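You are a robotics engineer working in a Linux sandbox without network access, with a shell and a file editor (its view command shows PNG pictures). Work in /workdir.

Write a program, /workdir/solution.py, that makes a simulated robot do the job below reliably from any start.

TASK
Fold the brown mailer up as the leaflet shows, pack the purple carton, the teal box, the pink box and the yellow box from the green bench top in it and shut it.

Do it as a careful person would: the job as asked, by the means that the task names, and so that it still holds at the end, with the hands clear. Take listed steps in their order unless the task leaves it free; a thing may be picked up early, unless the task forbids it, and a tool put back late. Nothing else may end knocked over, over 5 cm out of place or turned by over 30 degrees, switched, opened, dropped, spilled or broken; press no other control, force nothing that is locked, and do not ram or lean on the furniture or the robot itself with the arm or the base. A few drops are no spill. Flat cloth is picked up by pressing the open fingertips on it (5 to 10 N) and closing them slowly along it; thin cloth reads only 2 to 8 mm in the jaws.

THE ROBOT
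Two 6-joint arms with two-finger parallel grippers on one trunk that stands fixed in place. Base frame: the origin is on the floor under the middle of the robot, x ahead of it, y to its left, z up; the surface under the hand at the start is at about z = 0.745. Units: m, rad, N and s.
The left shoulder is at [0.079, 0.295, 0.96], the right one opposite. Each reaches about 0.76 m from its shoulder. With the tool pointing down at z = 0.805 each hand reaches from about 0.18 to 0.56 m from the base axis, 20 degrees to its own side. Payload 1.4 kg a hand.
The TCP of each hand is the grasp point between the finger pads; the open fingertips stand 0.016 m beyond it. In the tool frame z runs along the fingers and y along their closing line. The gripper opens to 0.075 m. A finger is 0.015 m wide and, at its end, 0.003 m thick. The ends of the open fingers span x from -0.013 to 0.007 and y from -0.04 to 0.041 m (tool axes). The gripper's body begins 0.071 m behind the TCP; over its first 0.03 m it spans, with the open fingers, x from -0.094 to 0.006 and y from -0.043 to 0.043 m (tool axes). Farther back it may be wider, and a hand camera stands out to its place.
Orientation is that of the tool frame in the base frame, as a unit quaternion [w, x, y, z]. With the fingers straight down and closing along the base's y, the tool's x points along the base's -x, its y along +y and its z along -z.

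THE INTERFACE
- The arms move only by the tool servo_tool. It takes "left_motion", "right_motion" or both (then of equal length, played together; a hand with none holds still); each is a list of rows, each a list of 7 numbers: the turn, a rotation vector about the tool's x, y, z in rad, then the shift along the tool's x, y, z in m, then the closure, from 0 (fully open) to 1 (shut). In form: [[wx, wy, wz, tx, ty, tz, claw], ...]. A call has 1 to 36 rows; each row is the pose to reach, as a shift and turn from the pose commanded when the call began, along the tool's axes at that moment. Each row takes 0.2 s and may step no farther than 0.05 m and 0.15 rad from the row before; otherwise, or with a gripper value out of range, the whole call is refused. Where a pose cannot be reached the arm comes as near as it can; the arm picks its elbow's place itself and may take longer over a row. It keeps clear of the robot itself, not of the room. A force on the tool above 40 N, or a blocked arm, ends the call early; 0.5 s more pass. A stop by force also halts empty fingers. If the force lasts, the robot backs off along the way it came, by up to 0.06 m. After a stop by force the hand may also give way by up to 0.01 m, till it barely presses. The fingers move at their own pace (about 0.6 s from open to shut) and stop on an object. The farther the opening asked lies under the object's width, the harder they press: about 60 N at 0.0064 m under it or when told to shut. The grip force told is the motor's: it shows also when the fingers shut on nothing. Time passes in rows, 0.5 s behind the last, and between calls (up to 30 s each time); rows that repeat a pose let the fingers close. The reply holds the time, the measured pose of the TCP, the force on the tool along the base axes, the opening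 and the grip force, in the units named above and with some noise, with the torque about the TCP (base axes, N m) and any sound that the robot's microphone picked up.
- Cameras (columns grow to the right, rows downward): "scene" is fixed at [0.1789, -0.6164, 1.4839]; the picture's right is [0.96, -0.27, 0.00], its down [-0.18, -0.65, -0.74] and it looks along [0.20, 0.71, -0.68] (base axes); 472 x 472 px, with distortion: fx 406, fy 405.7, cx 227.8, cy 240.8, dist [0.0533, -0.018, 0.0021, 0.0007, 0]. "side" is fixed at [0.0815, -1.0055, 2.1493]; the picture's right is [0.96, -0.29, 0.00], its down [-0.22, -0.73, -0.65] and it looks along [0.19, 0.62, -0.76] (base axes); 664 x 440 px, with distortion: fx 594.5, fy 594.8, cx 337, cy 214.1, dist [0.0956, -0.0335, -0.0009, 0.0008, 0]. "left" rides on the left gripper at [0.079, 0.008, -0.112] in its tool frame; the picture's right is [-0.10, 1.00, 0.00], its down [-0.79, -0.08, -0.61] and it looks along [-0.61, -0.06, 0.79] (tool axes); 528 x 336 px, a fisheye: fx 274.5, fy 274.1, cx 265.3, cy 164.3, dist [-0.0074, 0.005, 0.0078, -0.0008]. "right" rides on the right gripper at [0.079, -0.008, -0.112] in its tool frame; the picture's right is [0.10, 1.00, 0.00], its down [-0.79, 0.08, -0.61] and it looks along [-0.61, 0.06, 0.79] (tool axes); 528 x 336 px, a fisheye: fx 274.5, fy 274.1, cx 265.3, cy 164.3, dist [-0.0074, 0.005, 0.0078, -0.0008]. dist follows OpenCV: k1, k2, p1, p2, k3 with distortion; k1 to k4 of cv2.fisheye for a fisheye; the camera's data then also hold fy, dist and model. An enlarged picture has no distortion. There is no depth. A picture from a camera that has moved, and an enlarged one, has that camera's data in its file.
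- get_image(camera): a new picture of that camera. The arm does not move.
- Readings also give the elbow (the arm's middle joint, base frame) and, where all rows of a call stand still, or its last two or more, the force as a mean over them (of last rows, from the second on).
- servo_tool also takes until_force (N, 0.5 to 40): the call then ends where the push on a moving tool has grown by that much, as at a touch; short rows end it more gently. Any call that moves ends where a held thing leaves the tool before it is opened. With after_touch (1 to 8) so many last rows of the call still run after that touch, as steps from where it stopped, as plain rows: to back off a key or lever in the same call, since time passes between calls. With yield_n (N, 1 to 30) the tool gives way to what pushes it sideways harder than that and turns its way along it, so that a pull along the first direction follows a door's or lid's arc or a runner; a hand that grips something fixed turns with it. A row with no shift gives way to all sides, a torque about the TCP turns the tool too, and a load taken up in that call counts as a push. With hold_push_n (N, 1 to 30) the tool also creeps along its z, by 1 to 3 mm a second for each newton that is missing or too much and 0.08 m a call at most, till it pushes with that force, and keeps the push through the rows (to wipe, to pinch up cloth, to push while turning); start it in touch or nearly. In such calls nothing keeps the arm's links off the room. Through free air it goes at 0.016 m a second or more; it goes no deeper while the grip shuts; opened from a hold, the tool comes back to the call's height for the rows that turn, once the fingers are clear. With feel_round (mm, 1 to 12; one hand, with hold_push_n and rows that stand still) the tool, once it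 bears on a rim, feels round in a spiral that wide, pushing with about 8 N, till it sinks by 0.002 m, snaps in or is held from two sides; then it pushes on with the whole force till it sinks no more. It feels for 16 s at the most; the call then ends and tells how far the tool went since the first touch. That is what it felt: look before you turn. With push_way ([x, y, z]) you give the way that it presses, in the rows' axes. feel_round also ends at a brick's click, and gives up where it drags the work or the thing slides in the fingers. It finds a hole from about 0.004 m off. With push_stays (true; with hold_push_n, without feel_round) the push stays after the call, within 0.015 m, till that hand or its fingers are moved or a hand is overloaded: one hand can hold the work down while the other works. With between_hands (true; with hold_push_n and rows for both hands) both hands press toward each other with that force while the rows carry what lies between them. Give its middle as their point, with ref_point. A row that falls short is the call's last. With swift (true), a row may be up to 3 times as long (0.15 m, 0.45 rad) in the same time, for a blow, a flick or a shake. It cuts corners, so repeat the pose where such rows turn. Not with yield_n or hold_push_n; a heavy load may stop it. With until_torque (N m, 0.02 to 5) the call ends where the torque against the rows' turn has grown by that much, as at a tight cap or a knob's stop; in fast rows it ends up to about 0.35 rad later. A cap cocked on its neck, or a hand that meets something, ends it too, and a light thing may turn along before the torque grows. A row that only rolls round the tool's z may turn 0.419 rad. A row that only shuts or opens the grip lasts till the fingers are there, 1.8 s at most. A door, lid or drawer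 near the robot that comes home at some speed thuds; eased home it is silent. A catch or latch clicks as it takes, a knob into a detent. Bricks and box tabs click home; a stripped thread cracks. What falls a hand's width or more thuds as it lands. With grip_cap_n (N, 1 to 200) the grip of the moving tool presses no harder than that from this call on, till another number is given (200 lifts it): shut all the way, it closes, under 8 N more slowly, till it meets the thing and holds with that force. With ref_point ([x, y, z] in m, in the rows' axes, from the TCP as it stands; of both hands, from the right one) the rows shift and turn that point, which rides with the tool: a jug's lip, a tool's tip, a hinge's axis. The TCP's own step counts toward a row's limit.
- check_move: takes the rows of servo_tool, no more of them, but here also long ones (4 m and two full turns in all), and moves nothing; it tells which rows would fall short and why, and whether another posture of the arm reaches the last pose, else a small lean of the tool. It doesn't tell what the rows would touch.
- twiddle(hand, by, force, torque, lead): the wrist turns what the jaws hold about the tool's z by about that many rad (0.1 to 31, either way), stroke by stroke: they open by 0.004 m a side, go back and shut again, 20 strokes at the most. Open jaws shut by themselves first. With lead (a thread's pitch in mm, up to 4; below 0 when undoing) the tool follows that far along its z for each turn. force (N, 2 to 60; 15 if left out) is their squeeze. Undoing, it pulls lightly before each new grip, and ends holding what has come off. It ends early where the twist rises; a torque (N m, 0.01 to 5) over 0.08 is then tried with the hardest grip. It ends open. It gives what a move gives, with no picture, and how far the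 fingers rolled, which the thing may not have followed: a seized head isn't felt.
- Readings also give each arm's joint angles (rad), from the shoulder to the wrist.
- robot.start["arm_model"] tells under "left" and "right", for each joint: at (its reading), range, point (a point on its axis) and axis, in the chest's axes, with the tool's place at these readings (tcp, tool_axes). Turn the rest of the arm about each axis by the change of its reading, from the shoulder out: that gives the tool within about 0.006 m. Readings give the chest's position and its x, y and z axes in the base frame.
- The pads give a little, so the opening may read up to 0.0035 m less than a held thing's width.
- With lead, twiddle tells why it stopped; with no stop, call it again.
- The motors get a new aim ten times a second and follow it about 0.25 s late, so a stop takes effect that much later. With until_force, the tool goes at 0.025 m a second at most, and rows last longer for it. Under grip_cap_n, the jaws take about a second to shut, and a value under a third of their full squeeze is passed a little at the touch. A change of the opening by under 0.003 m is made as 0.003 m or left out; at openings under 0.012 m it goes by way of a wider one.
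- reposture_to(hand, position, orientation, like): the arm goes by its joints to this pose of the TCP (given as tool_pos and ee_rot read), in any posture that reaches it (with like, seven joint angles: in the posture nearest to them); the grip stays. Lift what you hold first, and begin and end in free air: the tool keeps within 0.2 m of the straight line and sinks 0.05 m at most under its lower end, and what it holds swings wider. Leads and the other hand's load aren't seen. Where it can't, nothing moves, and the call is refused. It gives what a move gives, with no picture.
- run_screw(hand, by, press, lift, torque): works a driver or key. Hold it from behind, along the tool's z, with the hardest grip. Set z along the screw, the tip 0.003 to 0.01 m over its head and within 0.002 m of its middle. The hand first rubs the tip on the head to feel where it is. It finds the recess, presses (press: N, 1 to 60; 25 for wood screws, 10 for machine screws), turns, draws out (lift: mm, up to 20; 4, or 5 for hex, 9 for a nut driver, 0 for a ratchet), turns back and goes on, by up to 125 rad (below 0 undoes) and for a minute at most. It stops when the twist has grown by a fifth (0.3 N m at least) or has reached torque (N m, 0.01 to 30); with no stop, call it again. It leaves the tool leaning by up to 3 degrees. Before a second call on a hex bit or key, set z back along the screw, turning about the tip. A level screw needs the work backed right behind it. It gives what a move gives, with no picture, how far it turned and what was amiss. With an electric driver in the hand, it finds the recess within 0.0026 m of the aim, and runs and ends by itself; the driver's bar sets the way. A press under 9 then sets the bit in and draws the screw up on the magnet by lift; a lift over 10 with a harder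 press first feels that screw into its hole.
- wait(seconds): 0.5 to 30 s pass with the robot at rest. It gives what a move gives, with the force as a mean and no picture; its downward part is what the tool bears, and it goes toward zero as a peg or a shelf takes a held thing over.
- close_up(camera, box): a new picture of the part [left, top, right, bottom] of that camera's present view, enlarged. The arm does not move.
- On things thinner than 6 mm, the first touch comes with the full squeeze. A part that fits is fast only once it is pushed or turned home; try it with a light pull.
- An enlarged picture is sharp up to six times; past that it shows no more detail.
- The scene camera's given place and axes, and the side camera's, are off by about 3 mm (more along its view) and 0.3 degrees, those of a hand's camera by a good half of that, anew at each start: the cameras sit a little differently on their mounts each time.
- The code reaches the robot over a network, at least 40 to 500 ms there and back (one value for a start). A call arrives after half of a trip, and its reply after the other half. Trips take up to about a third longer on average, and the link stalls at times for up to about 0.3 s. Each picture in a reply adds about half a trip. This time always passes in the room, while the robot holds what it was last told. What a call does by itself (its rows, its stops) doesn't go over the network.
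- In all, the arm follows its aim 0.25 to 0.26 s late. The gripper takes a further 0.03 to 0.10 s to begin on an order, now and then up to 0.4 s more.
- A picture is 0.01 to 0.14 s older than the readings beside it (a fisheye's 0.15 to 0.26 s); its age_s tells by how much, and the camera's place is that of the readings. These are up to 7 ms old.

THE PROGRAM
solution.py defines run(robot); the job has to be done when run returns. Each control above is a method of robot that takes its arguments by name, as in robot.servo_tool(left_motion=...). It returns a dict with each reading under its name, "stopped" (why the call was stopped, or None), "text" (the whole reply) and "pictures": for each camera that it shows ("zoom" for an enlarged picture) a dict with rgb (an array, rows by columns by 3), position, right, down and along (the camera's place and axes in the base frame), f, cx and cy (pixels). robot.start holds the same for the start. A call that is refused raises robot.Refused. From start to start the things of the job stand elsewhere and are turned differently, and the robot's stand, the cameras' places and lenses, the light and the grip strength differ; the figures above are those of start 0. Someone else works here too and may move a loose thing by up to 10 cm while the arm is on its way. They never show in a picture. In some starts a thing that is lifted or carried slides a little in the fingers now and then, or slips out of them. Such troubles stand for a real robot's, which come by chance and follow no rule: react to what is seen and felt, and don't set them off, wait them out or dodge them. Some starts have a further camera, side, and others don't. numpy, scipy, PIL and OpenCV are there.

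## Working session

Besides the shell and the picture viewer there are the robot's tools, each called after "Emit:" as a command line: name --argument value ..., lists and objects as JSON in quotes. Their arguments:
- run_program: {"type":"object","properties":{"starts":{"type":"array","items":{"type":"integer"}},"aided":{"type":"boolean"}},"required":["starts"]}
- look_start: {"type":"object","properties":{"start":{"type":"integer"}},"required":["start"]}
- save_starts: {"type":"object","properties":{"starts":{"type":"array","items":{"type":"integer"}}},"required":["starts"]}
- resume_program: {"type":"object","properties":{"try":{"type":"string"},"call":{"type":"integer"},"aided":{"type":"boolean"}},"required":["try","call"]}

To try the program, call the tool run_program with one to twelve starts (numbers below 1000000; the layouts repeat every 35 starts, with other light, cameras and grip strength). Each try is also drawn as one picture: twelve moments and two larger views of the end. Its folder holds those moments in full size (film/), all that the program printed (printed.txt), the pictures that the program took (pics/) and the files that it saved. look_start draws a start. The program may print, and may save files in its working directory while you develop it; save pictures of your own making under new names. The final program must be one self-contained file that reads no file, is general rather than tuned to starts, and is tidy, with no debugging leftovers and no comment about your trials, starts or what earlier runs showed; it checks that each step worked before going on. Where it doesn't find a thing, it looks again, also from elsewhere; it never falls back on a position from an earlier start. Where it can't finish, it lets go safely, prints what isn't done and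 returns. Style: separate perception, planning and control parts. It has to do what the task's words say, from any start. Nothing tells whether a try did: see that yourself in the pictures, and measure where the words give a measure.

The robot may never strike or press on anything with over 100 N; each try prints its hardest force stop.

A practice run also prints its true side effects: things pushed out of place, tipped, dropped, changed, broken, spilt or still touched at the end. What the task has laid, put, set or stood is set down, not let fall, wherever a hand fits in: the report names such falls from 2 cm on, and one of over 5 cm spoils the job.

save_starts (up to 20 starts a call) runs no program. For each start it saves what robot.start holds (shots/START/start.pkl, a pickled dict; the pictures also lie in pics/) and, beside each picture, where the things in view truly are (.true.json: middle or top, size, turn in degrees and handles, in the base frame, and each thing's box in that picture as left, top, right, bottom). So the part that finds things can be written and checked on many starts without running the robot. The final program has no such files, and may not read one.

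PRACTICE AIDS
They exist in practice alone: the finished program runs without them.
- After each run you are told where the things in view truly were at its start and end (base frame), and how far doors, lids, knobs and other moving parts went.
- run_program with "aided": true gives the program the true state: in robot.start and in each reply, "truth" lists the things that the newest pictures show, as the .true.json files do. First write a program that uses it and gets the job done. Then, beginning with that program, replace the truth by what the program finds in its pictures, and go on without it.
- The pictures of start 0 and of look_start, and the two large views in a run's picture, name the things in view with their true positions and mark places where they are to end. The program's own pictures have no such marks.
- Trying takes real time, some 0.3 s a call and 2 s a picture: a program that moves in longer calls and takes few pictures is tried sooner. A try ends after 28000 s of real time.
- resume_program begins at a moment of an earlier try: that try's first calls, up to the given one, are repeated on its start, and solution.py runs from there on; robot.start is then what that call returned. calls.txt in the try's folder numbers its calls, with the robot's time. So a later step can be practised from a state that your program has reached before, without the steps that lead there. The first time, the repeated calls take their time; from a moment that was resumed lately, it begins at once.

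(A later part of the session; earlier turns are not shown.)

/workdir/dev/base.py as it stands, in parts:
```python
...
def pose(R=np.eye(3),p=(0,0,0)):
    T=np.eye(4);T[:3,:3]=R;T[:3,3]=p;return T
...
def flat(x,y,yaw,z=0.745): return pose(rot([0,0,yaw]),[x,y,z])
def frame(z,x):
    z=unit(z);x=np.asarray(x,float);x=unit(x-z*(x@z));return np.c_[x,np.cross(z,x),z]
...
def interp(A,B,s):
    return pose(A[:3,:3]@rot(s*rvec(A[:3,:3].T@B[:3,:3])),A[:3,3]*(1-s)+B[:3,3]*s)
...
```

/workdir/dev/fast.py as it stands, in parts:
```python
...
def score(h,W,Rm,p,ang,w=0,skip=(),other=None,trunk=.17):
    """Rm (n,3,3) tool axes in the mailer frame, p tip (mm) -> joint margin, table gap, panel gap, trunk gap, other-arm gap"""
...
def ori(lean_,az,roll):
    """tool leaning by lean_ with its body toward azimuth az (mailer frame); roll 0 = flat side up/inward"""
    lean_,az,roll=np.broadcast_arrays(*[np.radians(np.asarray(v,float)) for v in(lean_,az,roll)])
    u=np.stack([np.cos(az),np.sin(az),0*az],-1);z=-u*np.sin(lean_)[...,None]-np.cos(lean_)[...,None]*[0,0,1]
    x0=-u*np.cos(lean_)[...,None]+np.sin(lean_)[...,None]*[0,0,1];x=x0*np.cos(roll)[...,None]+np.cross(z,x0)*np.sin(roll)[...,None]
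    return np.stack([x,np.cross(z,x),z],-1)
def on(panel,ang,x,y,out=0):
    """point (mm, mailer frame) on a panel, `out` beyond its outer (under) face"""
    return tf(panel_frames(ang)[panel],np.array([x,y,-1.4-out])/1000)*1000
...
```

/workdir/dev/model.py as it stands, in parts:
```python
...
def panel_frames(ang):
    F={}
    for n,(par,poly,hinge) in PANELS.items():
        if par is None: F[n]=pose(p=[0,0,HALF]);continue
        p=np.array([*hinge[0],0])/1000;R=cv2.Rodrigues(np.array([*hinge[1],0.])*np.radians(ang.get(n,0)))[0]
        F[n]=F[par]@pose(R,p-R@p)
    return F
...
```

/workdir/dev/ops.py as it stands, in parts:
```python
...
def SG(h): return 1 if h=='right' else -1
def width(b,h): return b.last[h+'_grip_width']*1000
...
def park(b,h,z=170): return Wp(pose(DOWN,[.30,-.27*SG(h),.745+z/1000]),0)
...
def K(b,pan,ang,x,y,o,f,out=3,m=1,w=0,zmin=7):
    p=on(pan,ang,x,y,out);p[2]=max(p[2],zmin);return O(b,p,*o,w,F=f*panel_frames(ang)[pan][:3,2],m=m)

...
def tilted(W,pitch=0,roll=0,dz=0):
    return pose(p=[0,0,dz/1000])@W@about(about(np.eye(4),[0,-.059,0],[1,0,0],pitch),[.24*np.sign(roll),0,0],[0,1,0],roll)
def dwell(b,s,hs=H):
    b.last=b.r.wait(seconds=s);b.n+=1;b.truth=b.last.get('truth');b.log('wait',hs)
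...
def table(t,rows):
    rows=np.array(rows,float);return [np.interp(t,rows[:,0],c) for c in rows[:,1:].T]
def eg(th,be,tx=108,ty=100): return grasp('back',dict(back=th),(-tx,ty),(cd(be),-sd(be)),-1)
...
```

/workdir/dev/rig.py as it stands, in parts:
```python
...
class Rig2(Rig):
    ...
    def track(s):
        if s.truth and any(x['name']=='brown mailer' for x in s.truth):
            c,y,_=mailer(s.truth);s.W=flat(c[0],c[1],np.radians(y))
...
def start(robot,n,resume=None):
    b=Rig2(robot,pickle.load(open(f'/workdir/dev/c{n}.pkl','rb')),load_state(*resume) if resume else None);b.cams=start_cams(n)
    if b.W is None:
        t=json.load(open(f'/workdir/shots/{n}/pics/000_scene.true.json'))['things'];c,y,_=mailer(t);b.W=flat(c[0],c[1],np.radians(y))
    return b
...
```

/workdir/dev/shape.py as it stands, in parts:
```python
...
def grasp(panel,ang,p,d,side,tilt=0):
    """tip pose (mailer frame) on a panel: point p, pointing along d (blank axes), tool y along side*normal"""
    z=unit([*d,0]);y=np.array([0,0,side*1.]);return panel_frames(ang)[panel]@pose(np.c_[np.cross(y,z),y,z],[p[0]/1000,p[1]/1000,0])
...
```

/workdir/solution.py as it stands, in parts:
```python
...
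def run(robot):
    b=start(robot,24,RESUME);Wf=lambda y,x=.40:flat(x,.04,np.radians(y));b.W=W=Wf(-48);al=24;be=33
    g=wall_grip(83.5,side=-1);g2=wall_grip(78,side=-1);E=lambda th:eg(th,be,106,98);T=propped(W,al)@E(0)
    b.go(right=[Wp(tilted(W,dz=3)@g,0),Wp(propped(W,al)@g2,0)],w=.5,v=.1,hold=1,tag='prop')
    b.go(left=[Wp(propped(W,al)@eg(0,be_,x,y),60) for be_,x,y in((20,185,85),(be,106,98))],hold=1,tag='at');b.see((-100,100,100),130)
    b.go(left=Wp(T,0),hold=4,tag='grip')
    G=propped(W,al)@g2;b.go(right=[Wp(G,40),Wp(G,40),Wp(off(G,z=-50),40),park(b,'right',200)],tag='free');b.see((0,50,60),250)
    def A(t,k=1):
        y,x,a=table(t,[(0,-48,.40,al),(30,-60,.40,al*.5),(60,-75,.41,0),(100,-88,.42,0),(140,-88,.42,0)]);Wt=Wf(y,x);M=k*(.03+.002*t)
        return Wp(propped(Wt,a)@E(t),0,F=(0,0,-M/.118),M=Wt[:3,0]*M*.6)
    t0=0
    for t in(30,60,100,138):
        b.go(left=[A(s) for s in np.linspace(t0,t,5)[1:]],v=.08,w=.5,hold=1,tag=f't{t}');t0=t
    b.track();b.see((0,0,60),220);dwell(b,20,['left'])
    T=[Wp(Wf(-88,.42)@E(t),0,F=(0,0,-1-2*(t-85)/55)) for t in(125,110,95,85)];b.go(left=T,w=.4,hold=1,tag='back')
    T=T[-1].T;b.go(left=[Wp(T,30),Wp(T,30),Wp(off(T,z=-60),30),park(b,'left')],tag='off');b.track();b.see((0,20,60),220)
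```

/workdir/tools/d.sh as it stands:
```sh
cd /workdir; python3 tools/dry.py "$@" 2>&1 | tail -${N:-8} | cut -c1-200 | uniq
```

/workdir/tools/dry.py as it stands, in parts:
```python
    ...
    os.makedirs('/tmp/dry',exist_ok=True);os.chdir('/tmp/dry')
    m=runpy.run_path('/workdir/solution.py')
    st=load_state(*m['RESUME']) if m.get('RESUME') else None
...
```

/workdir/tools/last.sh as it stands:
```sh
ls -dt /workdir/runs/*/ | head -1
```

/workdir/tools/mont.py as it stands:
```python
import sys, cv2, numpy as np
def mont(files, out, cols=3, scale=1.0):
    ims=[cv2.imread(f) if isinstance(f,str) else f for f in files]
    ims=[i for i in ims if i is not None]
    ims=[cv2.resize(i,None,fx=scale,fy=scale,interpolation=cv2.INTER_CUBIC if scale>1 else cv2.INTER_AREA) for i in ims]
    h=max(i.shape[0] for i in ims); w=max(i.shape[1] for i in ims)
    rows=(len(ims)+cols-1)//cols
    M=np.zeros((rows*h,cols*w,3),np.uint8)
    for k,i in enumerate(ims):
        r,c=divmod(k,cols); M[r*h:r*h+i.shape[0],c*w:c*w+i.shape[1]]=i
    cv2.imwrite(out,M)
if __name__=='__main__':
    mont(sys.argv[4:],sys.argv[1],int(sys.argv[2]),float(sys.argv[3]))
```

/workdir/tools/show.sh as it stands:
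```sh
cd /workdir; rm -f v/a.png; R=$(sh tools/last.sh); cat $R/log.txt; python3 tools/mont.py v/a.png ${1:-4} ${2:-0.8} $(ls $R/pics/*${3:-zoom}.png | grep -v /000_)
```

Emit:
resume_program --try "043_start24" --call 40 --aided true

```text
start 24: the program ran to its end; ended at 180 s after 15 calls; force stops 0; side effects: post valve on the floor; post box left dust is still touched; post box does not stay where it was left; picture: runs/046_start24/film.png
truly, at the start (base frame, m): brown mailer middle [0.458, -0.006, 0.746], turned -87.0 degrees; purple carton middle [0.341, -0.218, 0.759], turned -82.0 degrees; brown mailer inside top [0.462, -0.006, 0.748], turned -87.0 degrees; teal box middle [0.63, -0.205, 0.753], turned -29.0 degrees; pink box middle [0.526, 0.39, 0.753], turned -1.0 degrees; yellow box middle [0.625, 0.235, 0.753], turned 108.0 degrees; brown mailer right front ear middle [0.373, -0.132, 0.746], turned to -0.0 degrees (shut 90.0, open 0.0); brown mailer front wall middle [0.366, -0.011, 0.746], turned to 0.0 degrees (shut 90.0, open 0.0); brown mailer right outer wall middle [0.465, -0.139, 0.746], turned to -0.0 degrees (shut 90.0, open 0.0); brown mailer right wall top middle [0.467, -0.176, 0.746], turned to 0.0 degrees (shut 90.0, open 0.0); brown mailer left front ear middle [0.36, 0.11, 0.746], turned to -0.0 degrees (shut 90.0, open 0.0); brown mailer right inner wall middle [0.469, -0.213, 0.746], turned to 0.0 degrees (shut 90.0, open 0.0); brown mailer left outer wall middle [0.451, 0.126, 0.746], turned to -0.0 degrees (shut 90.0, open 0.0); brown mailer right back ear middle [0.556, -0.123, 0.746], turned to 0.0 degrees (shut 90.0, open 0.0); brown mailer back wall middle [0.551, -0.001, 0.746], turned to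 -0.0 degrees (shut 90.0, open 0.0); brown mailer left inner wall middle [0.447, 0.2, 0.746], turned to 0.0 degrees (shut 90.0, open 0.0)
truly, at the end (base frame, m): brown mailer middle [0.337, 0.099, 0.869], turned -35.0 degrees; purple carton middle [0.257, -0.223, 0.014], turned -64.0 degrees; brown mailer inside top [0.34, 0.102, 0.87], turned -35.0 degrees; teal box middle [0.63, -0.205, 0.753], turned -29.0 degrees; pink box middle [0.526, 0.39, 0.753], turned -1.0 degrees; yellow box middle [0.617, 0.301, 0.753], turned 62.0 degrees; brown mailer left back ear middle [0.301, 0.237, 0.918], turned to -31.1 degrees (shut 90.0, open 0.0); brown mailer left lid wing middle [0.373, 0.272, 0.967], turned to 9.3 degrees (shut 90.0, open 0.0); brown mailer left outer wall middle [0.246, 0.163, 0.941], turned to 0.2 degrees (shut 90.0, open 0.0); brown mailer left wall top middle [0.22, 0.181, 0.961], turned to 1.0 degrees (shut 90.0, open 0.0); brown mailer left inner wall middle [0.195, 0.198, 0.982], turned to 0.3 degrees (shut 90.0, open 0.0); brown mailer back wall middle [0.388, 0.176, 0.866], turned to 14.3 degrees (shut 90.0, open 0.0); brown mailer lid middle [0.45, 0.221, 0.905], turned to 40.5 degrees (shut 90.0, open 0.0); brown mailer left front ear middle [0.235, 0.093, 0.968], turned to -0.6 degrees (shut 90.0, open 0.0); brown mailer tuck flap middle [0.513, 0.25, 0.959], turned to 0.5 degrees (shut 90.0, open 0.0); brown mailer front wall middle [0.319, 0.034, 0.904], turned to 73.7 degrees (shut 90.0, open 0.0)
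truly, parts that move: brown mailer right front ear turns from 90 (shut) to 0 (open) degrees: -0 at the start, -0.8 to -0 on the way, -0.8 at the end; brown mailer front wall turns from 90 (shut) to 0 (open) degrees: 0 at the start, 0 to 79.5 on the way, 73.7 at the end; brown mailer right outer wall turns from 90 (shut) to 0 (open) degrees: -0 at the start, -0 to 1.3 on the way, 0.5 at the end; brown mailer right wall top turns from 90 (shut) to 0 (open) degrees: 0 at the start, 0 to 0.2 on the way, 0.2 at the end; brown mailer left front ear turns from 90 (shut) to 0 (open) degrees: -0 at the start, -0.8 to -0 on the way, -0.6 at the end; brown mailer right inner wall turns from 90 (shut) to 0 (open) degrees: 0 at the start, 0 to 0.1 on the way, 0.1 at the end; brown mailer left outer wall turns from 90 (shut) to 0 (open) degrees: -0 at the start, -0.1 to 2.2 on the way, 0.2 at the end; brown mailer right back ear turns from 90 (shut) to 0 (open) degrees: 0 at the start, 0 to 1 on the way, 1 at the end
```

```bash
cd /workdir; sh tools/show.sh 4 .8
```

```text
#41 prop r(83 -48 139) e(5 1 3) r(0 -1 0) F(-0.8 0.3 -1.5) R(-2 -8 -2) w2.4 | [0.423, 0.028, 0.845] -50.0 25 back=1.3 front=73.9 Lfront_ear=-0.8 Rfront_ear=-0.8
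#42 at l(-84 107 113) e(1 -3 -0) r(1 -0 -0) F(-2.8 0.1 0.9) R(0 -7 2) w60.1 | [0.42, 0.027, 0.845] -50.0 26 back=1.3 front=74.3 lid=1.5 Rfront_ear=-0.8
#44 grip l(-83 108 116) e(2 -2 3) r(0 -1 -0) F(-1.6 0.7 -0.3) R(-1 -2 2) w33.9 | [0.42, 0.027, 0.845] -50.0 26 back=1.1 front=73.7 Llid_wing=-6.2 lid=0.8 Rfront_ear=-0.8
#45 free r(163 -283 202) e(-0 -1 2) r(0 -0 1) F(-0.0 0.2 -1.1) R(2 5 1) w0.0 | [0.417, 0.027, 0.836] -49.0 21 back=-0.6 front=73.7 Lfront_ear=-0.8 Llid_wing=-3.5 lid=-2.9 tuck_flap=1.1
#47 t30 l(-72 119 72) e(2 3 -6) r(1 -0 -0) F(-1.0 0.0 0.2) R(-1 3 -1) w33.9 | [0.41, 0.038, 0.769] -63.0 21 front=73.7 Lback_ear=1.5 Lfront_ear=-0.8 Llid_wing=3.8 lid=0.6 tuck_flap=1.1
#48 t60 l(-59 118 32) e(-6 -8 -3) r(-3 3 1) F(1.6 1.2 -2.2) R(3 7 -0) w34.1 | [0.376, 0.028, 0.763] -75.0 13 back=12.2 front=73.7 Lback_ear=-11.4 Lfront_ear=-0.7 Llid_wing=-7.8 Louter=2.1 lid=22.7 tuck_flap=0.6
#49 t100 l(-46 113 32) e(-11 -10 -7) r(-4 3 1) F(2.9 1.4 -2.6) R(2 5 -1) w34.1 | [0.364, 0.02, 0.764] -82.0 13 back=12.5 front=73.7 Lback_ear=-35.2 Lfront_ear=-0.7 Llid_wing=-8.0 Louter=2.2 lid=66.9 tuck_flap=0.6
#50 t138 l(-45 95 52) e(3 -11 24) r(-0 -5 -4) F(12.4 4.0 -12.2) R(-8 0 18) w34.1 | [0.318, 0.047, 0.756] -100.0 13 back=35.6 front=73.7 Lback_ear=-55.7 Lfront_ear=-0.7 Llid_wing=7.1 Louter=1.4 Lwall_top=1.1 lid=90.6 tuck_flap=0.6 heard: thud, thud
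#52 wait l(-109 106 51) e(12 -3 24) r(5 -2 -4) F(2.6 9.1 -10.7) R(-3 -6 15) w34.1 | [0.318, 0.046, 0.754] -101.0 12 back=36.8 front=73.7 Lback_ear=-55.2 Lfront_ear=-0.7 Llid_wing=7.5 Louter=0.8 Lwall_top=1.1 lid=91.1
#53 back l(-129 141 37) e(-2 0 -4) r(1 2 -0) F(-0.6 -0.7 1.6) R(4 -8 1) w33.7 | [0.372, 0.039, 0.758] -92.0 10 back=19.2 front=73.7 Lback_ear=-29.9 Lfront_ear=-0.6 Llid_wing=-1.3 Louter=0.8 Lwall_top=1.0 lid=52.3
#54 off l(-215 -49 171) e(1 7 1) r(2 -1 -1) F(-0.4 -0.9 -1.1) R(-1 -1 -4) w34.1 | [0.322, 0.101, 0.871] -40.0 34 back=14.6 front=73.7 Lback_ear=-31.3 Lfront_ear=-0.6 Llid_wing=12.1 Lwall_top=1.0 lid=39.7
```

View /workdir/v/a.png

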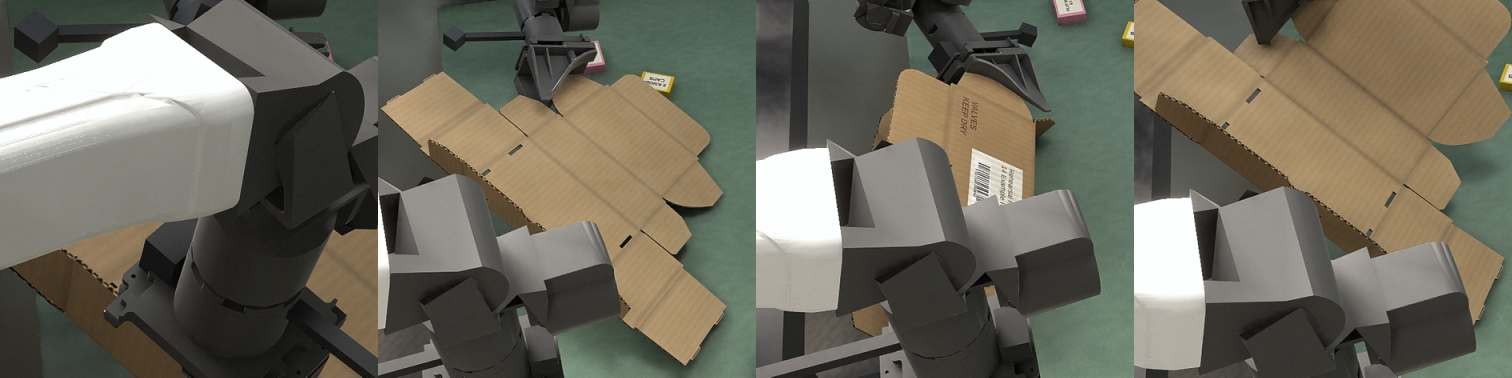

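```bash
cd /workdir; python3 - <<'E'
s=open('solution.py').read()
s=s.replace("be=33","be=29").replace("eg(th,be,106,98)","eg(th,be,118,108)").replace("(be,106,98)","(be,118,108)").replace("(20,185,85)","(20,185,95)")
s=s.replace("hold=4,tag='grip')\n","hold=4,tag='grip')\n    if width(b,'left')>8 and b.truth: b.see((-100,100,100),130,'side');return\n")
open('solution.py','w').write(s)
E
N=14 sh tools/d.sh 24
```

```text
#54 off l(-238 80 170) e(0 -0 0) r(0 -0 -0) F(-0.0 0.0 -0.1) R(0 0 0) w0.0 
```

Emit:
resume_program --try "043_start24" --call 40 --aided true

```text
start 24: the program ran to its end; ended at 183 s after 15 calls; force stops 0; side effects: none; picture: runs/047_start24/film.png
truly, at the start (base frame, m): brown mailer middle [0.458, -0.006, 0.746], turned -87.0 degrees; purple carton middle [0.341, -0.218, 0.759], turned -82.0 degrees; brown mailer inside top [0.462, -0.006, 0.748], turned -87.0 degrees; teal box middle [0.63, -0.205, 0.753], turned -29.0 degrees; pink box middle [0.526, 0.39, 0.753], turned -1.0 degrees; yellow box middle [0.625, 0.235, 0.753], turned 108.0 degrees; brown mailer right front ear middle [0.373, -0.132, 0.746], turned to -0.0 degrees (shut 90.0, open 0.0); brown mailer front wall middle [0.366, -0.011, 0.746], turned to 0.0 degrees (shut 90.0, open 0.0); brown mailer right outer wall middle [0.465, -0.139, 0.746], turned to -0.0 degrees (shut 90.0, open 0.0); brown mailer right wall top middle [0.467, -0.176, 0.746], turned to 0.0 degrees (shut 90.0, open 0.0); brown mailer left front ear middle [0.36, 0.11, 0.746], turned to -0.0 degrees (shut 90.0, open 0.0); brown mailer right inner wall middle [0.469, -0.213, 0.746], turned to 0.0 degrees (shut 90.0, open 0.0); brown mailer left outer wall middle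 [0.451, 0.126, 0.746], turned to -0.0 degrees (shut 90.0, open 0.0); brown mailer right back ear middle [0.556, -0.123, 0.746], turned to 0.0 degrees (shut 90.0, open 0.0); brown mailer back wall middle [0.551, -0.001, 0.746], turned to -0.0 degrees (shut 90.0, open 0.0); brown mailer left inner wall middle [0.447, 0.2, 0.746], turned to 0.0 degrees (shut 90.0, open 0.0)
truly, at the end (base frame, m): brown mailer middle [0.415, 0.029, 0.746], turned -86.0 degrees; purple carton middle [0.336, -0.218, 0.759], turned -80.0 degrees; brown mailer inside top [0.419, 0.029, 0.748], turned -86.0 degrees; teal box middle [0.63, -0.205, 0.753], turned -29.0 degrees; pink box middle [0.526, 0.39, 0.753], turned -1.0 degrees; yellow box middle [0.617, 0.301, 0.753], turned 62.0 degrees; brown mailer left front ear middle [0.339, 0.145, 0.778], turned to -0.7 degrees (shut 90.0, open 0.0); brown mailer left inner wall middle [0.4, 0.235, 0.747], turned to -0.0 degrees (shut 90.0, open 0.0); brown mailer left wall top middle [0.403, 0.198, 0.747], turned to 0.5 degrees (shut 90.0, open 0.0); brown mailer left outer wall middle [0.405, 0.161, 0.747], turned to 0.0 degrees (shut 90.0, open 0.0); brown mailer right front ear middle [0.356, -0.097, 0.778], turned to -0.7 degrees (shut 90.0, open 0.0); brown mailer left back ear middle [0.482, 0.155, 0.774], turned to -3.3 degrees (shut 90.0, open 0.0); brown mailer left lid wing middle [0.529, 0.149, 0.855], turned to -1.3 degrees (shut 90.0, open 0.0); brown mailer right inner wall middle [0.429, -0.177, 0.748], turned to 1.0 degrees (shut 90.0, open 0.0); brown mailer right wall top middle [0.426, -0.141, 0.747], turned to 0.9 degrees (shut 90.0, open 0.0); brown mailer front wall middle [0.348, 0.024, 0.779], turned to 76.0 degrees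 (shut 90.0, open 0.0)
truly, parts that move: brown mailer right front ear turns from 90 (shut) to 0 (open) degrees: -0 at the start, -0.8 to -0 on the way, -0.7 at the end; brown mailer front wall turns from 90 (shut) to 0 (open) degrees: 0 at the start, 0 to 79.5 on the way, 76 at the end; brown mailer right outer wall turns from 90 (shut) to 0 (open) degrees: -0 at the start, -0 to 1.3 on the way, 0.5 at the end; brown mailer right wall top turns from 90 (shut) to 0 (open) degrees: 0 at the start, 0 to 0.9 on the way, 0.9 at the end; brown mailer left front ear turns from 90 (shut) to 0 (open) degrees: -0 at the start, -0.8 to -0 on the way, -0.7 at the end; brown mailer right inner wall turns from 90 (shut) to 0 (open) degrees: 0 at the start, 0 to 1 on the way, 1 at the end; brown mailer left outer wall turns from 90 (shut) to 0 (open) degrees: -0 at the start, -0 to 2.2 on the way, 0 at the end; brown mailer right back ear turns from 90 (shut) to 0 (open) degrees: 0 at the start, 0 to 1 on the way, 1 at the end
```

```bash
cd /workdir; sh tools/show.sh 4 .8
```

```text
#41 prop r(83 -48 139) e(5 1 3) r(0 -1 0) F(-0.8 0.3 -1.5) R(-2 -8 -2) w2.4 | [0.423, 0.028, 0.845] -50.0 25 back=1.3 front=73.9 Lfront_ear=-0.8 Rfront_ear=-0.8
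#42 at l(-96 117 116) e(1 -4 0) r(-0 0 -0) F(-2.1 0.4 0.3) R(-0 -6 2) w60.1 | [0.42, 0.028, 0.845] -50.0 26 back=1.3 front=74.3 lid=1.5 Rfront_ear=-0.8
#44 grip l(-95 118 117) e(1 -3 1) r(-1 0 -0) F(-2.4 0.2 0.1) R(-1 -4 1) w2.6 | [0.421, 0.027, 0.847] -50.0 25 back=1.3 front=76.0 Rfront_ear=-0.8
#45 free r(164 -283 202) e(0 -2 2) r(0 -0 1) F(-0.1 0.3 -0.9) R(2 4 2) w0.0 | [0.419, 0.028, 0.842] -50.0 25 back=-0.6 front=76.0 Lback_ear=-0.9 Lfront_ear=-0.8
#47 t30 l(-82 131 83) e(2 3 -2) r(1 -1 -0) F(-0.4 -0.6 -0.8) R(-0 -0 1) w2.6 | [0.409, 0.039, 0.774] -63.0 25 back=0.9 front=76.0 Lback_ear=7.5 Lfront_ear=-0.8 Llid_wing=5.2
#48 t60 l(-63 127 48) e(-2 -8 4) r(-4 1 1) F(1.5 1.3 -3.9) R(2 7 0) w5.7 | [0.397, 0.026, 0.754] -71.0 7 back=34.8 front=76.0 Lback_ear=-9.9 Lfront_ear=-0.8 Llid_wing=7.5 lid=5.0
#49 t100 l(-50 117 51) e(-6 -12 2) r(-3 2 0) F(2.5 2.1 -3.4) R(2 6 1) w6.4 | [0.407, 0.022, 0.75] -77.0 2 back=79.1 front=76.0 Lback_ear=-17.3 Lfront_ear=-0.8 Llid_wing=3.9 Louter=2.2 lid=6.5
#50 t138 l(-56 97 55) e(7 -11 21) r(2 -5 -5) F(4.6 3.1 -8.4) R(-3 1 11) w10.1 | [0.408, 0.022, 0.75] -84.0 2 back=112.0 front=76.0 Lback_ear=-9.9 Lfront_ear=-0.7 Llid_wing=1.2 Louter=2.2 lid=1.5
#52 wait l(-121 41 54) e(12 -4 20) r(5 -3 -4) F(0.7 3.9 -7.8) R(-2 -3 12) w9.9 | [0.41, 0.022, 0.75] -84.0 2 back=113.8 front=76.0 Lback_ear=-7.7 Lfront_ear=-0.7 Llid_wing=1.2 Louter=2.2 lid=1.5
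#53 back l(-125 87 55) e(5 2 5) r(1 -1 -0) F(-1.1 -0.2 -1.6) R(2 -7 2) w4.4 | [0.416, 0.029, 0.746] -87.0 0 back=75.8 front=76.0 Lback_ear=-2.5 Lfront_ear=-0.7 Llid_wing=-8.6 lid=-2.8
#54 off l(-255 -77 171) e(3 4 1) r(1 -1 -1) F(-0.5 -0.5 -0.3) R(-1 -0 -4) w0.0 | [0.415, 0.029, 0.746] -86.0 0 front=76.0 Lback_ear=-3.3 Lfront_ear=-0.7 Llid_wing=-1.3 Rfront_ear=-0.7 Rinner=1.0 Rwall_top=0.9
```

View /workdir/v/a.png

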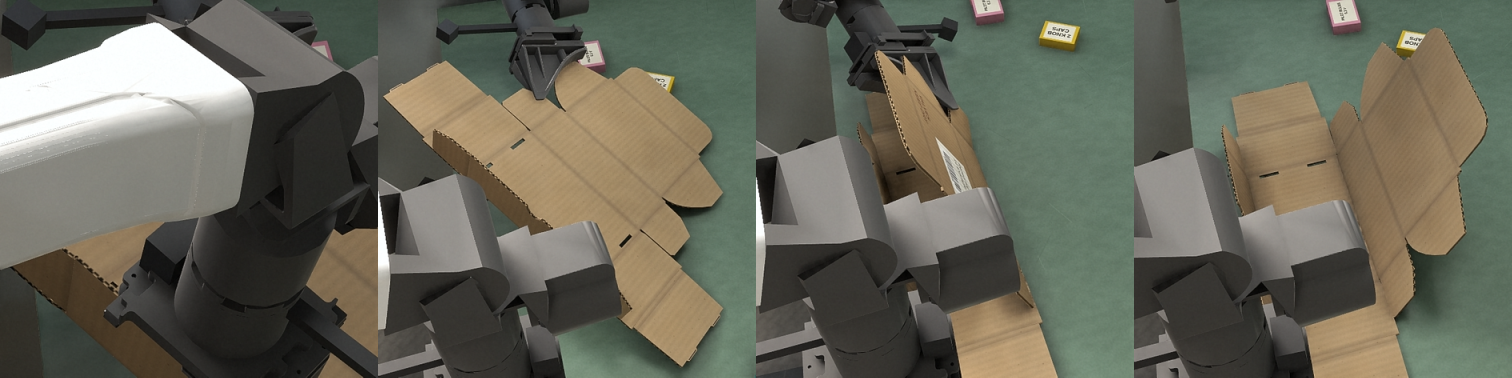

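```bash
cd /workdir; cat > solution.py <<'E'
import sys; sys.path.insert(0,'/workdir/dev')
from ops import *
RESUME=('047_start24',52)
@guarded
def run(robot):
    b=start(robot,24,RESUME);Wf=lambda y,x=.40:flat(x,.04,np.radians(y));be=29;E=lambda th:eg(th,be,118,108)
    for i in range(4): dwell(b,30,['left'])
    T=[Wp(Wf(-88,.42)@E(t),0,F=(0,0,-1-2*(t-85)/55)) for t in(125,110,95,85)];b.go(left=T,w=.4,hold=1,tag='back')
    T=T[-1].T;b.go(left=[Wp(T,30),Wp(T,30),Wp(off(T,z=-60),30),park(b,'left')],right=Wp(pose(DOWN,[.25,-.42,.95]),0),tag='off');b.track();b.see((0,20,60),220);b.log('')
    for i in range(2): dwell(b,30,[])
E
N=14 sh tools/d.sh 24
```

```text
#61 wait 
```

Emit:
resume_program --try "047_start24" --call 52 --aided true

```text
start 24: the program ran to its end; ended at 371 s after 9 calls; force stops 0; side effects: none; picture: runs/048_start24/film.png
truly, at the start (base frame, m): brown mailer middle [0.458, -0.006, 0.746], turned -87.0 degrees; purple carton middle [0.341, -0.218, 0.759], turned -82.0 degrees; brown mailer inside top [0.462, -0.006, 0.748], turned -87.0 degrees; teal box middle [0.63, -0.205, 0.753], turned -29.0 degrees; pink box middle [0.526, 0.39, 0.753], turned -1.0 degrees; yellow box middle [0.625, 0.235, 0.753], turned 108.0 degrees; brown mailer right front ear middle [0.373, -0.132, 0.746], turned to -0.0 degrees (shut 90.0, open 0.0); brown mailer front wall middle [0.366, -0.011, 0.746], turned to 0.0 degrees (shut 90.0, open 0.0); brown mailer right outer wall middle [0.465, -0.139, 0.746], turned to -0.0 degrees (shut 90.0, open 0.0); brown mailer right wall top middle [0.467, -0.176, 0.746], turned to 0.0 degrees (shut 90.0, open 0.0); brown mailer left front ear middle [0.36, 0.11, 0.746], turned to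 -0.0 degrees (shut 90.0, open 0.0); brown mailer right inner wall middle [0.469, -0.213, 0.746], turned to 0.0 degrees (shut 90.0, open 0.0); brown mailer left outer wall middle [0.451, 0.126, 0.746], turned to -0.0 degrees (shut 90.0, open 0.0); brown mailer right back ear middle [0.556, -0.123, 0.746], turned to 0.0 degrees (shut 90.0, open 0.0); brown mailer back wall middle [0.551, -0.001, 0.746], turned to -0.0 degrees (shut 90.0, open 0.0); brown mailer left inner wall middle [0.447, 0.2, 0.746], turned to 0.0 degrees (shut 90.0, open 0.0)
truly, at the end (base frame, m): brown mailer middle [0.418, 0.034, 0.746], turned -88.0 degrees; purple carton middle [0.331, -0.219, 0.759], turned -79.0 degrees; brown mailer inside top [0.422, 0.034, 0.748], turned -88.0 degrees; teal box middle [0.63, -0.205, 0.753], turned -29.0 degrees; pink box middle [0.526, 0.39, 0.753], turned -1.0 degrees; yellow box middle [0.617, 0.301, 0.753], turned 62.0 degrees; brown mailer left front ear middle [0.347, 0.153, 0.778], turned to -0.6 degrees (shut 90.0, open 0.0); brown mailer left inner wall middle [0.411, 0.24, 0.747], turned to -0.0 degrees (shut 90.0, open 0.0); brown mailer left wall top middle [0.412, 0.203, 0.747], turned to 0.4 degrees (shut 90.0, open 0.0); brown mailer left outer wall middle [0.413, 0.166, 0.747], turned to 0.0 degrees (shut 90.0, open 0.0); brown mailer left lid wing middle [0.519, 0.149, 0.864], turned to -1.4 degrees (shut 90.0, open 0.0); brown mailer left back ear middle [0.486, 0.157, 0.777], turned to -3.4 degrees (shut 90.0, open 0.0); brown mailer front wall middle [0.351, 0.031, 0.779], turned to 76.0 degrees (shut 90.0, open 0.0); brown mailer lid middle [0.522, 0.037, 0.864], turned to -1.7 degrees (shut 90.0, open 0.0); brown mailer back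 wall middle [0.489, 0.036, 0.779], turned to 69.8 degrees (shut 90.0, open 0.0); brown mailer tuck flap middle [0.554, 0.038, 0.945], turned to 0.2 degrees (shut 90.0, open 0.0)
truly, parts that move: brown mailer right front ear turns from 90 (shut) to 0 (open) degrees: -0 at the start, -0.8 to -0 on the way, -0.8 at the end; brown mailer front wall turns from 90 (shut) to 0 (open) degrees: 0 at the start, 0 to 79.5 on the way, 76 at the end; brown mailer right outer wall turns from 90 (shut) to 0 (open) degrees: -0 at the start, -0 to 1.3 on the way, 0.5 at the end; brown mailer right wall top turns from 90 (shut) to 0 (open) degrees: 0 at the start, 0 to 0.2 on the way, 0.2 at the end; brown mailer left front ear turns from 90 (shut) to 0 (open) degrees: -0 at the start, -0.8 to -0 on the way, -0.6 at the end; brown mailer right inner wall turns from 90 (shut) to 0 (open) degrees: 0 at the start, 0 to 0.1 on the way, 0.1 at the end; brown mailer left outer wall turns from 90 (shut) to 0 (open) degrees: -0 at the start, -0 to 2.2 on the way, 0 at the end; brown mailer right back ear turns from 90 (shut) to 0 (open) degrees: 0 at the start, 0 to 1 on the way, 1 at the end
```

```bash
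cd /workdir; sh tools/show.sh 4 .8
```

```text
#53 wait l(-122 42 54) e(11 -3 20) r(5 -2 -4) F(0.6 3.4 -7.6) R(-2 -2 10) w9.5 | [0.412, 0.022, 0.75] -85.0 2 back=116.1 front=76.0 Lback_ear=-5.6 Lfront_ear=-0.7 Llid_wing=1.2 Louter=2.2 lid=1.5
#54 wait l(-127 43 44) e(6 -2 10) r(4 -1 -2) F(-0.2 1.2 -5.5) R(0 -2 7) w4.4 | [0.423, 0.03, 0.747] -88.0 0 back=133.1 front=76.0 Lfront_ear=-0.7 Llid_wing=-8.3 lid=-2.3
#55 wait l(-126 42 43) e(7 -2 9) r(4 -1 -2) F(-0.8 0.8 -5.0) R(-1 -2 7) w4.0 | [0.423, 0.03, 0.747] -88.0 0 back=134.6 front=76.0 Lfront_ear=-0.7 Llid_wing=-9.4 lid=-3.1
#56 wait l(-126 43 43) e(7 -2 9) r(4 -1 -2) F(-1.0 0.6 -5.0) R(-1 -2 7) w4.0 | [0.423, 0.03, 0.747] -88.0 0 back=134.8 front=76.0 Lfront_ear=-0.6 Llid_wing=-9.4 lid=-3.1
#57 back l(-125 88 56) e(5 3 6) r(1 -1 -1) F(-0.8 -0.0 -1.8) R(4 -8 2) w3.1 | [0.42, 0.033, 0.747] -89.0 0 back=82.2 front=76.0 Lfront_ear=-0.6 Llid_wing=-9.9 lid=-5.8
#58 off l(-256 -80 170) e(2 2 0) r(1 -1 -1) F(-0.5 -0.3 1.5) R(-2 0 -3) w0.2 r(425 -205 205) e(2 -2 0) r(-1 0 0) F(-0.3 0.5 -0.9) R(-3 -4 -3) w0.0 | [0.418, 0.034, 0.746] -88.0 0 back=69.8 front=76.0 Lback_ear=-3.4 Lfront_ear=-0.6 Llid_wing=-1.4 lid=-1.7
#59  l(-238 -108 170) e(2 2 0) r(1 -1 -1) F(-0.5 -0.3 1.5) R(-2 -0 -3) w0.2 r(450 -186 205) e(2 -2 0) r(-1 -0 0) F(-0.3 0.5 -0.9) R(-3 -4 -3) w0.0 
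#60 wait 
#61 wait 
```

```bash
cd /workdir; for r in runs/04[0-8]*; do echo $r $(stat -c '%w' $r | cut -c12-19) $(stat -c '%y' $r/solution.py | cut -c12-19) $(stat -c '%y' $r/log.txt | cut -c12-19) $(stat -c '%y' $r/film.png | cut -c12-19) $(tail -1 $r/calls.txt); done; ls runs/048_start24 runs/048_start24/film; nproc; uptime
```

```text
runs/040_start24 10:56:19 10:56:19 10:57:59 00:00:00 24 68.1 s servo_tool
runs/041_start24 11:00:05 11:00:05 11:01:32 00:00:00 34 74.3 s get_image
runs/042_start24 11:04:50 11:04:50 11:06:57 00:00:00 31 80.8 s close_up
runs/043_start24 11:10:07 11:10:07 11:12:48 00:00:00 42 121.0 s servo_tool
runs/044_start24 11:15:51 11:15:51 11:19:11 00:00:00 61 184.3 s close_up
runs/045_start24 11:20:45 11:20:45 11:21:38 00:00:00 50 140.8 s servo_tool
runs/046_start24 11:27:22 11:27:22 11:29:21 00:00:00 55 179.9 s close_up
runs/047_start24 11:30:36 11:30:36 11:32:58 00:00:00 55 182.4 s close_up
runs/048_start24 11:34:18 11:34:18 11:41:14 00:00:00 61 370.3 s wait
runs/048_start24:
calls.txt
film
film.png
log.txt
pics
printed.txt
solution.py
states.pkl

runs/048_start24/film:
00_117s.png
01_126s.png
02_139s.png
03_149s.png
04_173s.png
05_204s.png
06_235s.png
07_266s.png
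08_297s.png
09_339s.png
10_370s.png
11_371s.png
2
 11:42:12 up  3:44,  0 users,  load average: 0.05, 0.03, 0.00
```

View /workdir/v/a.png

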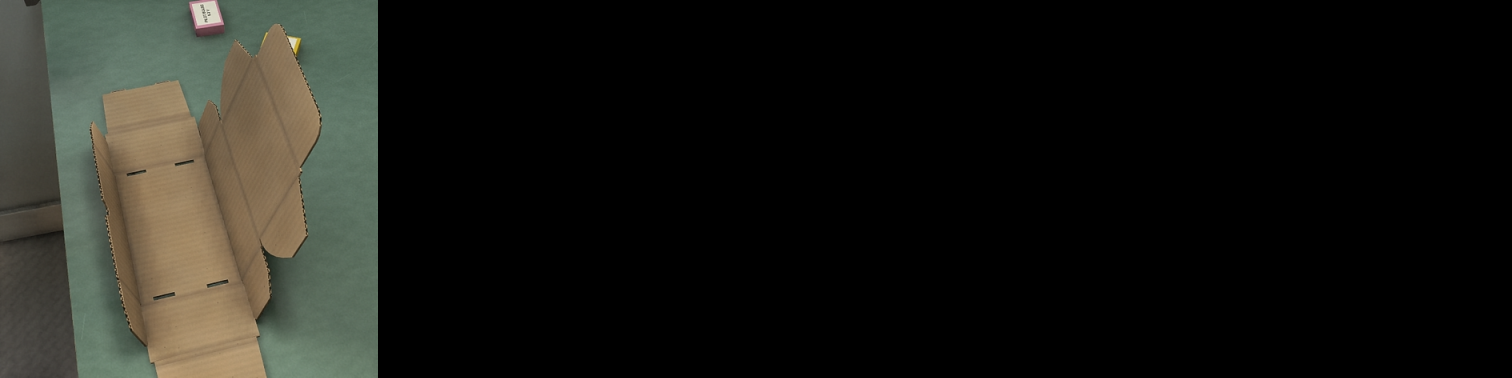

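```bash
cd /workdir; cat >> dev/ops.py <<'E'
def handle(h,a=90,x=65,depth=42,le=20):
    s=SG(h);return grasp('front',dict(front=a),(s*x,-127+depth),(-s*sd(le),cd(le)),-s)
def take(b,h,a,N=14,**k):
    g=b.W@handle(h,a,**k);b.go(**{h:[Wp(off(g,z=-z),40) for z in(85,55,0)]},hold=1,quiet=True);b.go(**{h:Wp(g,0)},hold=3,quiet=True);b.track()
    b.go(**{h:Wp(b.W@handle(h,90,**k),0,F=(0,0,-N))},hold=1,tag='take');b.track()
def ear(b,h,wall,a,top=138,r=38,z=19,roll=180):
    m=SG(h);s=1 if wall=='back' else -1;pan=wall+'_earR'
    def A(e,k=1,out=3):
        az=s*np.interp(e,[0,60,140],[25,0,-10]);return K(b,pan,{wall:a,pan:e},95+r,s*(59+z),(42,az,roll),k*(.03+.0006*e)/r*1000,out=out,m=m)
    T=A(0,0,14).T;b.go(**{h:[Wp(pose(p=b.D([m*d,0,u])/1000)@T,0) for d,u in((60,90),(50,10),(0,0))]},quiet=True)
    for e0,e1 in((0,70),(70,top)): b.go(**{h:[A(e) for e in np.linspace(e0,e1,8)[int(e0>0):]]},v=.06,hold=1,tag=f'{wall} ear {e1}')
    b.go(**{h:[A(e,max(0,(e-80)/(top-80))) for e in np.linspace(top,55,7)[1:]]},v=.05,quiet=True)
    T=A(55,0).T;b.go(**{h:[Wp(pose(p=b.D([m*d,0,u])/1000)@T,0) for d,u in((50,10),(70,80))]},tag='off')
def SW(b,h,p,lam,tau,w=0,F=(0,0,0),grip=None):
    """inner pad at p (right-hand mirror coordinates), tool leaning lam outward and tau toward the robot"""
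    m=SG(h);z=-np.array([m*sd(lam),-sd(tau)*cd(lam),cd(tau)*cd(lam)]);R=frame(z,[0,-1,0]);y=R[:,1]*np.sign(R[0,1]*m)
    return Wp(b.W@pose(R,(np.array(p)*[m,1,1]+y*w/2)/1000),w if grip is None else grip,F=b.D(np.array(F)*[m,1,1]),at=(0,-np.sign(R[0,1]*m)*w/2,0))
def side(b,h,fo,c,k=1,y=-10,s=30):
    ang=dict(outerR=fo,topR=c/2,innerR=c/2);t=fo+c;lam,tau=table(t,[(0,60,0),(60,55,5),(135,20,15),(180,0,20),(270,0,20)]);kk=max(0,90-lam+17-t)
    p=on('innerR',ang,240-s*cd(kk),y,2+s*sd(kk));n=panel_frames(ang)['innerR'][:3,2];f=np.interp(t,[0,135,270],[.4,1.3,3])*k
    w=max(0,np.interp(t,[135,175],[0,1])*(104-p[0]));return SW(b,h,p,lam,tau,w,f*n)
E
cat > solution.py <<'E'
import sys; sys.path.insert(0,'/workdir/dev')
from ops import *
RESUME=('048_start24',58)
@guarded
def run(robot):
    b=start(robot,24,RESUME);b.W=flat(.418,.034,np.radians(-88))
    take(b,'right',76)
    ear(b,'left','front',90);ear(b,'left','back',76);b.see((-60,0,40),130,'side');b.track()
    G=handle('right');b.go(right=[Wp(b.W@G,0),Wp(tilted(b.W,roll=7)@G,0)],left=[SW(b,'left',(275,-10,z),60,0) for z in(90,14)],tag='roll')
    b.go(left=SW(b,'left',(215,-10,14),60,0),v=.08,hold=1,tag='under')
    b.go(right=[Wp(b.W@G,0),Wp(b.W@G,0,F=(0,0,-14))],left=side(b,'left',18,6),v=.05,hold=1,tag='flat');b.track()
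    for P in([(30,14),(45,22)],[(60,30),(75,38),(90,48)],[(90,c) for c in(60,75,90)],[(90,c) for c in(105,120,135)],[(90,c) for c in(150,165,176)]):
        b.go(left=[side(b,'left',*p) for p in P],v=.06,hold=1,tag=str(P[-1]))
        if P[-1][1] in(90,135): b.see((-90,0,60),110,'side')
    T=side(b,'left',90,176,0).T;b.go(left=Wp(T,0),hold=4,tag='squeeze')
    b.go(left=[Wp(T,25),Wp(T,25),Wp(off(T,z=-60),25),park(b,'left')],tag='off');b.see((-60,0,40),130,'side')
E
N=14 sh tools/d.sh 24; python3 -c "
import pickle;print(pickle.load(open('shots/24/start.pkl','rb'))['pictures'].keys())"
```

```text
!! reach  left 0.0122 [-0.02  0.95  0.97  1.54  0.93 -2.06]

dict_keys(['scene', 'right', 'left', 'side'])
```

```bash
cd /workdir; cat > /tmp/e2.py <<'E'
import sys; sys.path.insert(0,'/workdir/dev')
from ops import *
for x0 in(.418,.38,.34):
  W=flat(x0,0,np.radians(-90))
  for wall,s in(('front',-1),('back',1)):
    for le,roll in((42,180),(42,0),(30,180),(42,90),(42,-90),(42,135),(42,-135)):
      o=''
      for e in(0,30,60,100,138):
        ang=dict(front=90,back=76);pan=wall+'_earR';ang[pan]=e;az=s*np.interp(e,[0,60,140],[25,0,-10])
        m,tab,gap,tr,og,q,X,rad=score('right',W,ori(le,az,roll)[None],on(pan,ang,133,s*78,3),ang);o+=f'{m[0]:5.2f}/{tab[0]:2.0f}/{gap[0]:3.0f}/{tr[0]:3.0f} '
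      if x0!=.38: print(x0,wall,le,roll,o)
E
python3 /tmp/e2.py
```

```text
0.418 front 42 180  0.53/34/  5/100  0.73/34/  3/137  0.84/34/  6/170  0.81/34/  5/177  0.78/34/  4/167 
0.418 front 42 0 -0.21/21/  7/ 58  0.11/21/ 13/119  0.37/21/ 17/170  0.40/21/ 19/182  0.42/21/ 14/177 
0.418 front 30 180  0.69/37/  2/105  0.85/37/  2/141  0.91/37/  5/170  0.87/37/  4/174  0.85/37/  4/162 
0.418 front 42 90 -0.15/36/  6/ 50 -0.50/36/ 11/ 86 -0.81/36/ 16/125 -0.85/36/  5/134 -0.88/36/ -7/128 
0.418 front 42 -90  0.61/36/  5/ 47  0.85/36/  9/ 78  0.81/36/ 13/110  0.81/36/  4/125  0.81/36/  5/124 
0.418 front 42 135  0.40/33/  8/ 69  0.35/33/ 13/ 92  0.06/33/ 16/117  0.02/33/  7/128 -0.01/33/  2/123 
0.418 front 42 -135  0.61/33/  5/ 51  0.84/33/  5/ 93  0.83/33/  7/136  0.82/33/ -1/155  0.82/33/  7/157 
0.418 back 42 180  0.15/32/ -1/199  0.45/37/  0/225  0.80/41/  5/224  0.87/43/  7/215  0.92/40/  6/211 
0.418 back 42 0  0.21/20/  4/171  0.67/25/  9/206  0.39/28/ 15/209  0.18/30/ 17/197 -0.01/28/  5/189 
0.418 back 30 180  0.28/35/-17/210  0.55/40/  0/229  0.85/44/  2/229  1.02/46/  7/219  1.11/43/  3/220 
0.418 back 42 90 -0.63/34/  3/207 -0.93/39/  8/209 -0.85/42/ 12/187 -0.62/44/  6/170 -0.44/42/  2/168 
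0.418 back 42 -90 -1.00/34/  4/144  0.54/39/  7/197  0.81/42/  2/172  0.84/44/  2/157  0.88/42/ -8/161 
0.418 back 42 135 -0.68/32/  1/211 -0.37/36/  6/204  0.00/40/  5/179  0.22/42/ 14/168  0.39/40/ 14/173 
0.418 back 42 -135  0.17/32/  0/175  0.60/36/  0/210  0.82/40/  4/198  0.85/42/ -0/180  0.90/40/  0/179 
0.34 front 42 180  0.22/34/  5/ 22  0.39/34/  3/ 59  0.59/34/  6/ 92  0.70/34/  5/ 99  0.74/34/  4/ 89 
0.34 front 42 0 -0.27/21/  7/ -1  0.08/21/ 13/ 45  0.34/21/ 17/ 92  0.34/21/ 19/104  0.34/21/ 14/ 99 
0.34 front 30 180  0.39/37/  2/ 27  0.53/37/  2/ 63  0.68/37/  5/ 92  0.79/37/  4/ 96  0.83/37/  4/ 84 
0.34 front 42 90 -0.01/36/  6/-20 -0.38/36/ 11/  8 -0.71/36/ 16/ 47 -0.74/36/  5/ 56 -0.75/36/ -7/ 50 
0.34 front 42 -90  0.27/36/  5/-20  0.52/36/  9/ -0  0.76/36/ 13/ 32  0.82/36/  4/ 47  0.82/36/  5/ 46 
0.34 front 42 135  0.10/33/  8/  0  0.26/33/ 13/ 14  0.17/33/ 16/ 39  0.14/33/  7/ 50  0.13/33/  2/ 45 
0.34 front 42 -135  0.28/33/  5/-20  0.50/33/  5/ 15  0.72/33/  7/ 58  0.83/33/ -1/ 77  0.83/33/  7/ 79 
0.34 back 42 180  0.20/32/ -1/187  0.51/37/  0/168  0.84/41/  5/154  0.81/43/  7/139  0.82/40/  6/142 
0.34 back 42 0  0.58/20/  4/209  0.71/25/  9/181  0.37/28/ 15/154  0.13/30/ 17/134 -0.07/28/  5/122 
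0.34 back 30 180  0.34/35/-17/176  0.62/40/  0/162  0.93/44/  2/154  0.93/46/  7/141  0.98/43/  3/145 
0.34 back 42 90 -0.65/34/  3/161 -0.97/39/  8/131 -0.79/42/ 12/109 -0.53/44/  6/ 92 -0.33/42/  2/ 93 
0.34 back 42 -90  0.50/34/  4/172  0.80/39/  7/130  0.82/42/  2/ 94  0.85/44/  2/ 79  0.90/42/ -8/ 83 
0.34 back 42 135 -0.64/32/  1/160 -0.32/36/  6/126  0.08/40/  5/101  0.31/42/ 14/ 90  0.49/40/ 14/ 95 
0.34 back 42 -135  0.56/32/  0/216  0.80/36/  0/166  0.83/40/  4/120  0.87/42/ -0/102  0.92/40/  0/101 
```

```bash
cd /workdir; python3 - <<'E'
s=open('dev/ops.py').read()
s=s.replace("def take(b,h,a,N=14,**k):","def take(b,h,a,N=14,to=None,**k):").replace("""    b.go(**{h:Wp(b.W@handle(h,90,**k),0,F=(0,0,-N))},hold=1,tag='take');b.track()""","""    if to is not None: b.W=to;b.go(**{h:Wp(tilted(to,dz=2)@handle(h,85,**k),0)},v=.08,quiet=True)
    b.go(**{h:[Wp(b.W@handle(h,90,**k),0,F=(0,0,-n)) for n in(0,N)]},hold=1,tag='take');b.track()""").replace("[25,0,-10]);return K(b,pan,{wall:a,pan:e},95+r,s*(59+z),(42,az,roll)","[20,0,-10]);return K(b,pan,{wall:a,pan:e},95+r,s*(59+z),(38,az,roll)")
open('dev/ops.py','w').write(s)
E
sed -i "s/take(b,'right',76)/take(b,'right',76,to=flat(.385,0,-np.pi\/2))/" solution.py; N=14 sh tools/d.sh 24
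```

```text
#85 off l(-270 -85 170) e(0 -0 -0) r(0 0 -0) F(-0.0 0.0 0.1) R(0 0 0) w0.0 
```

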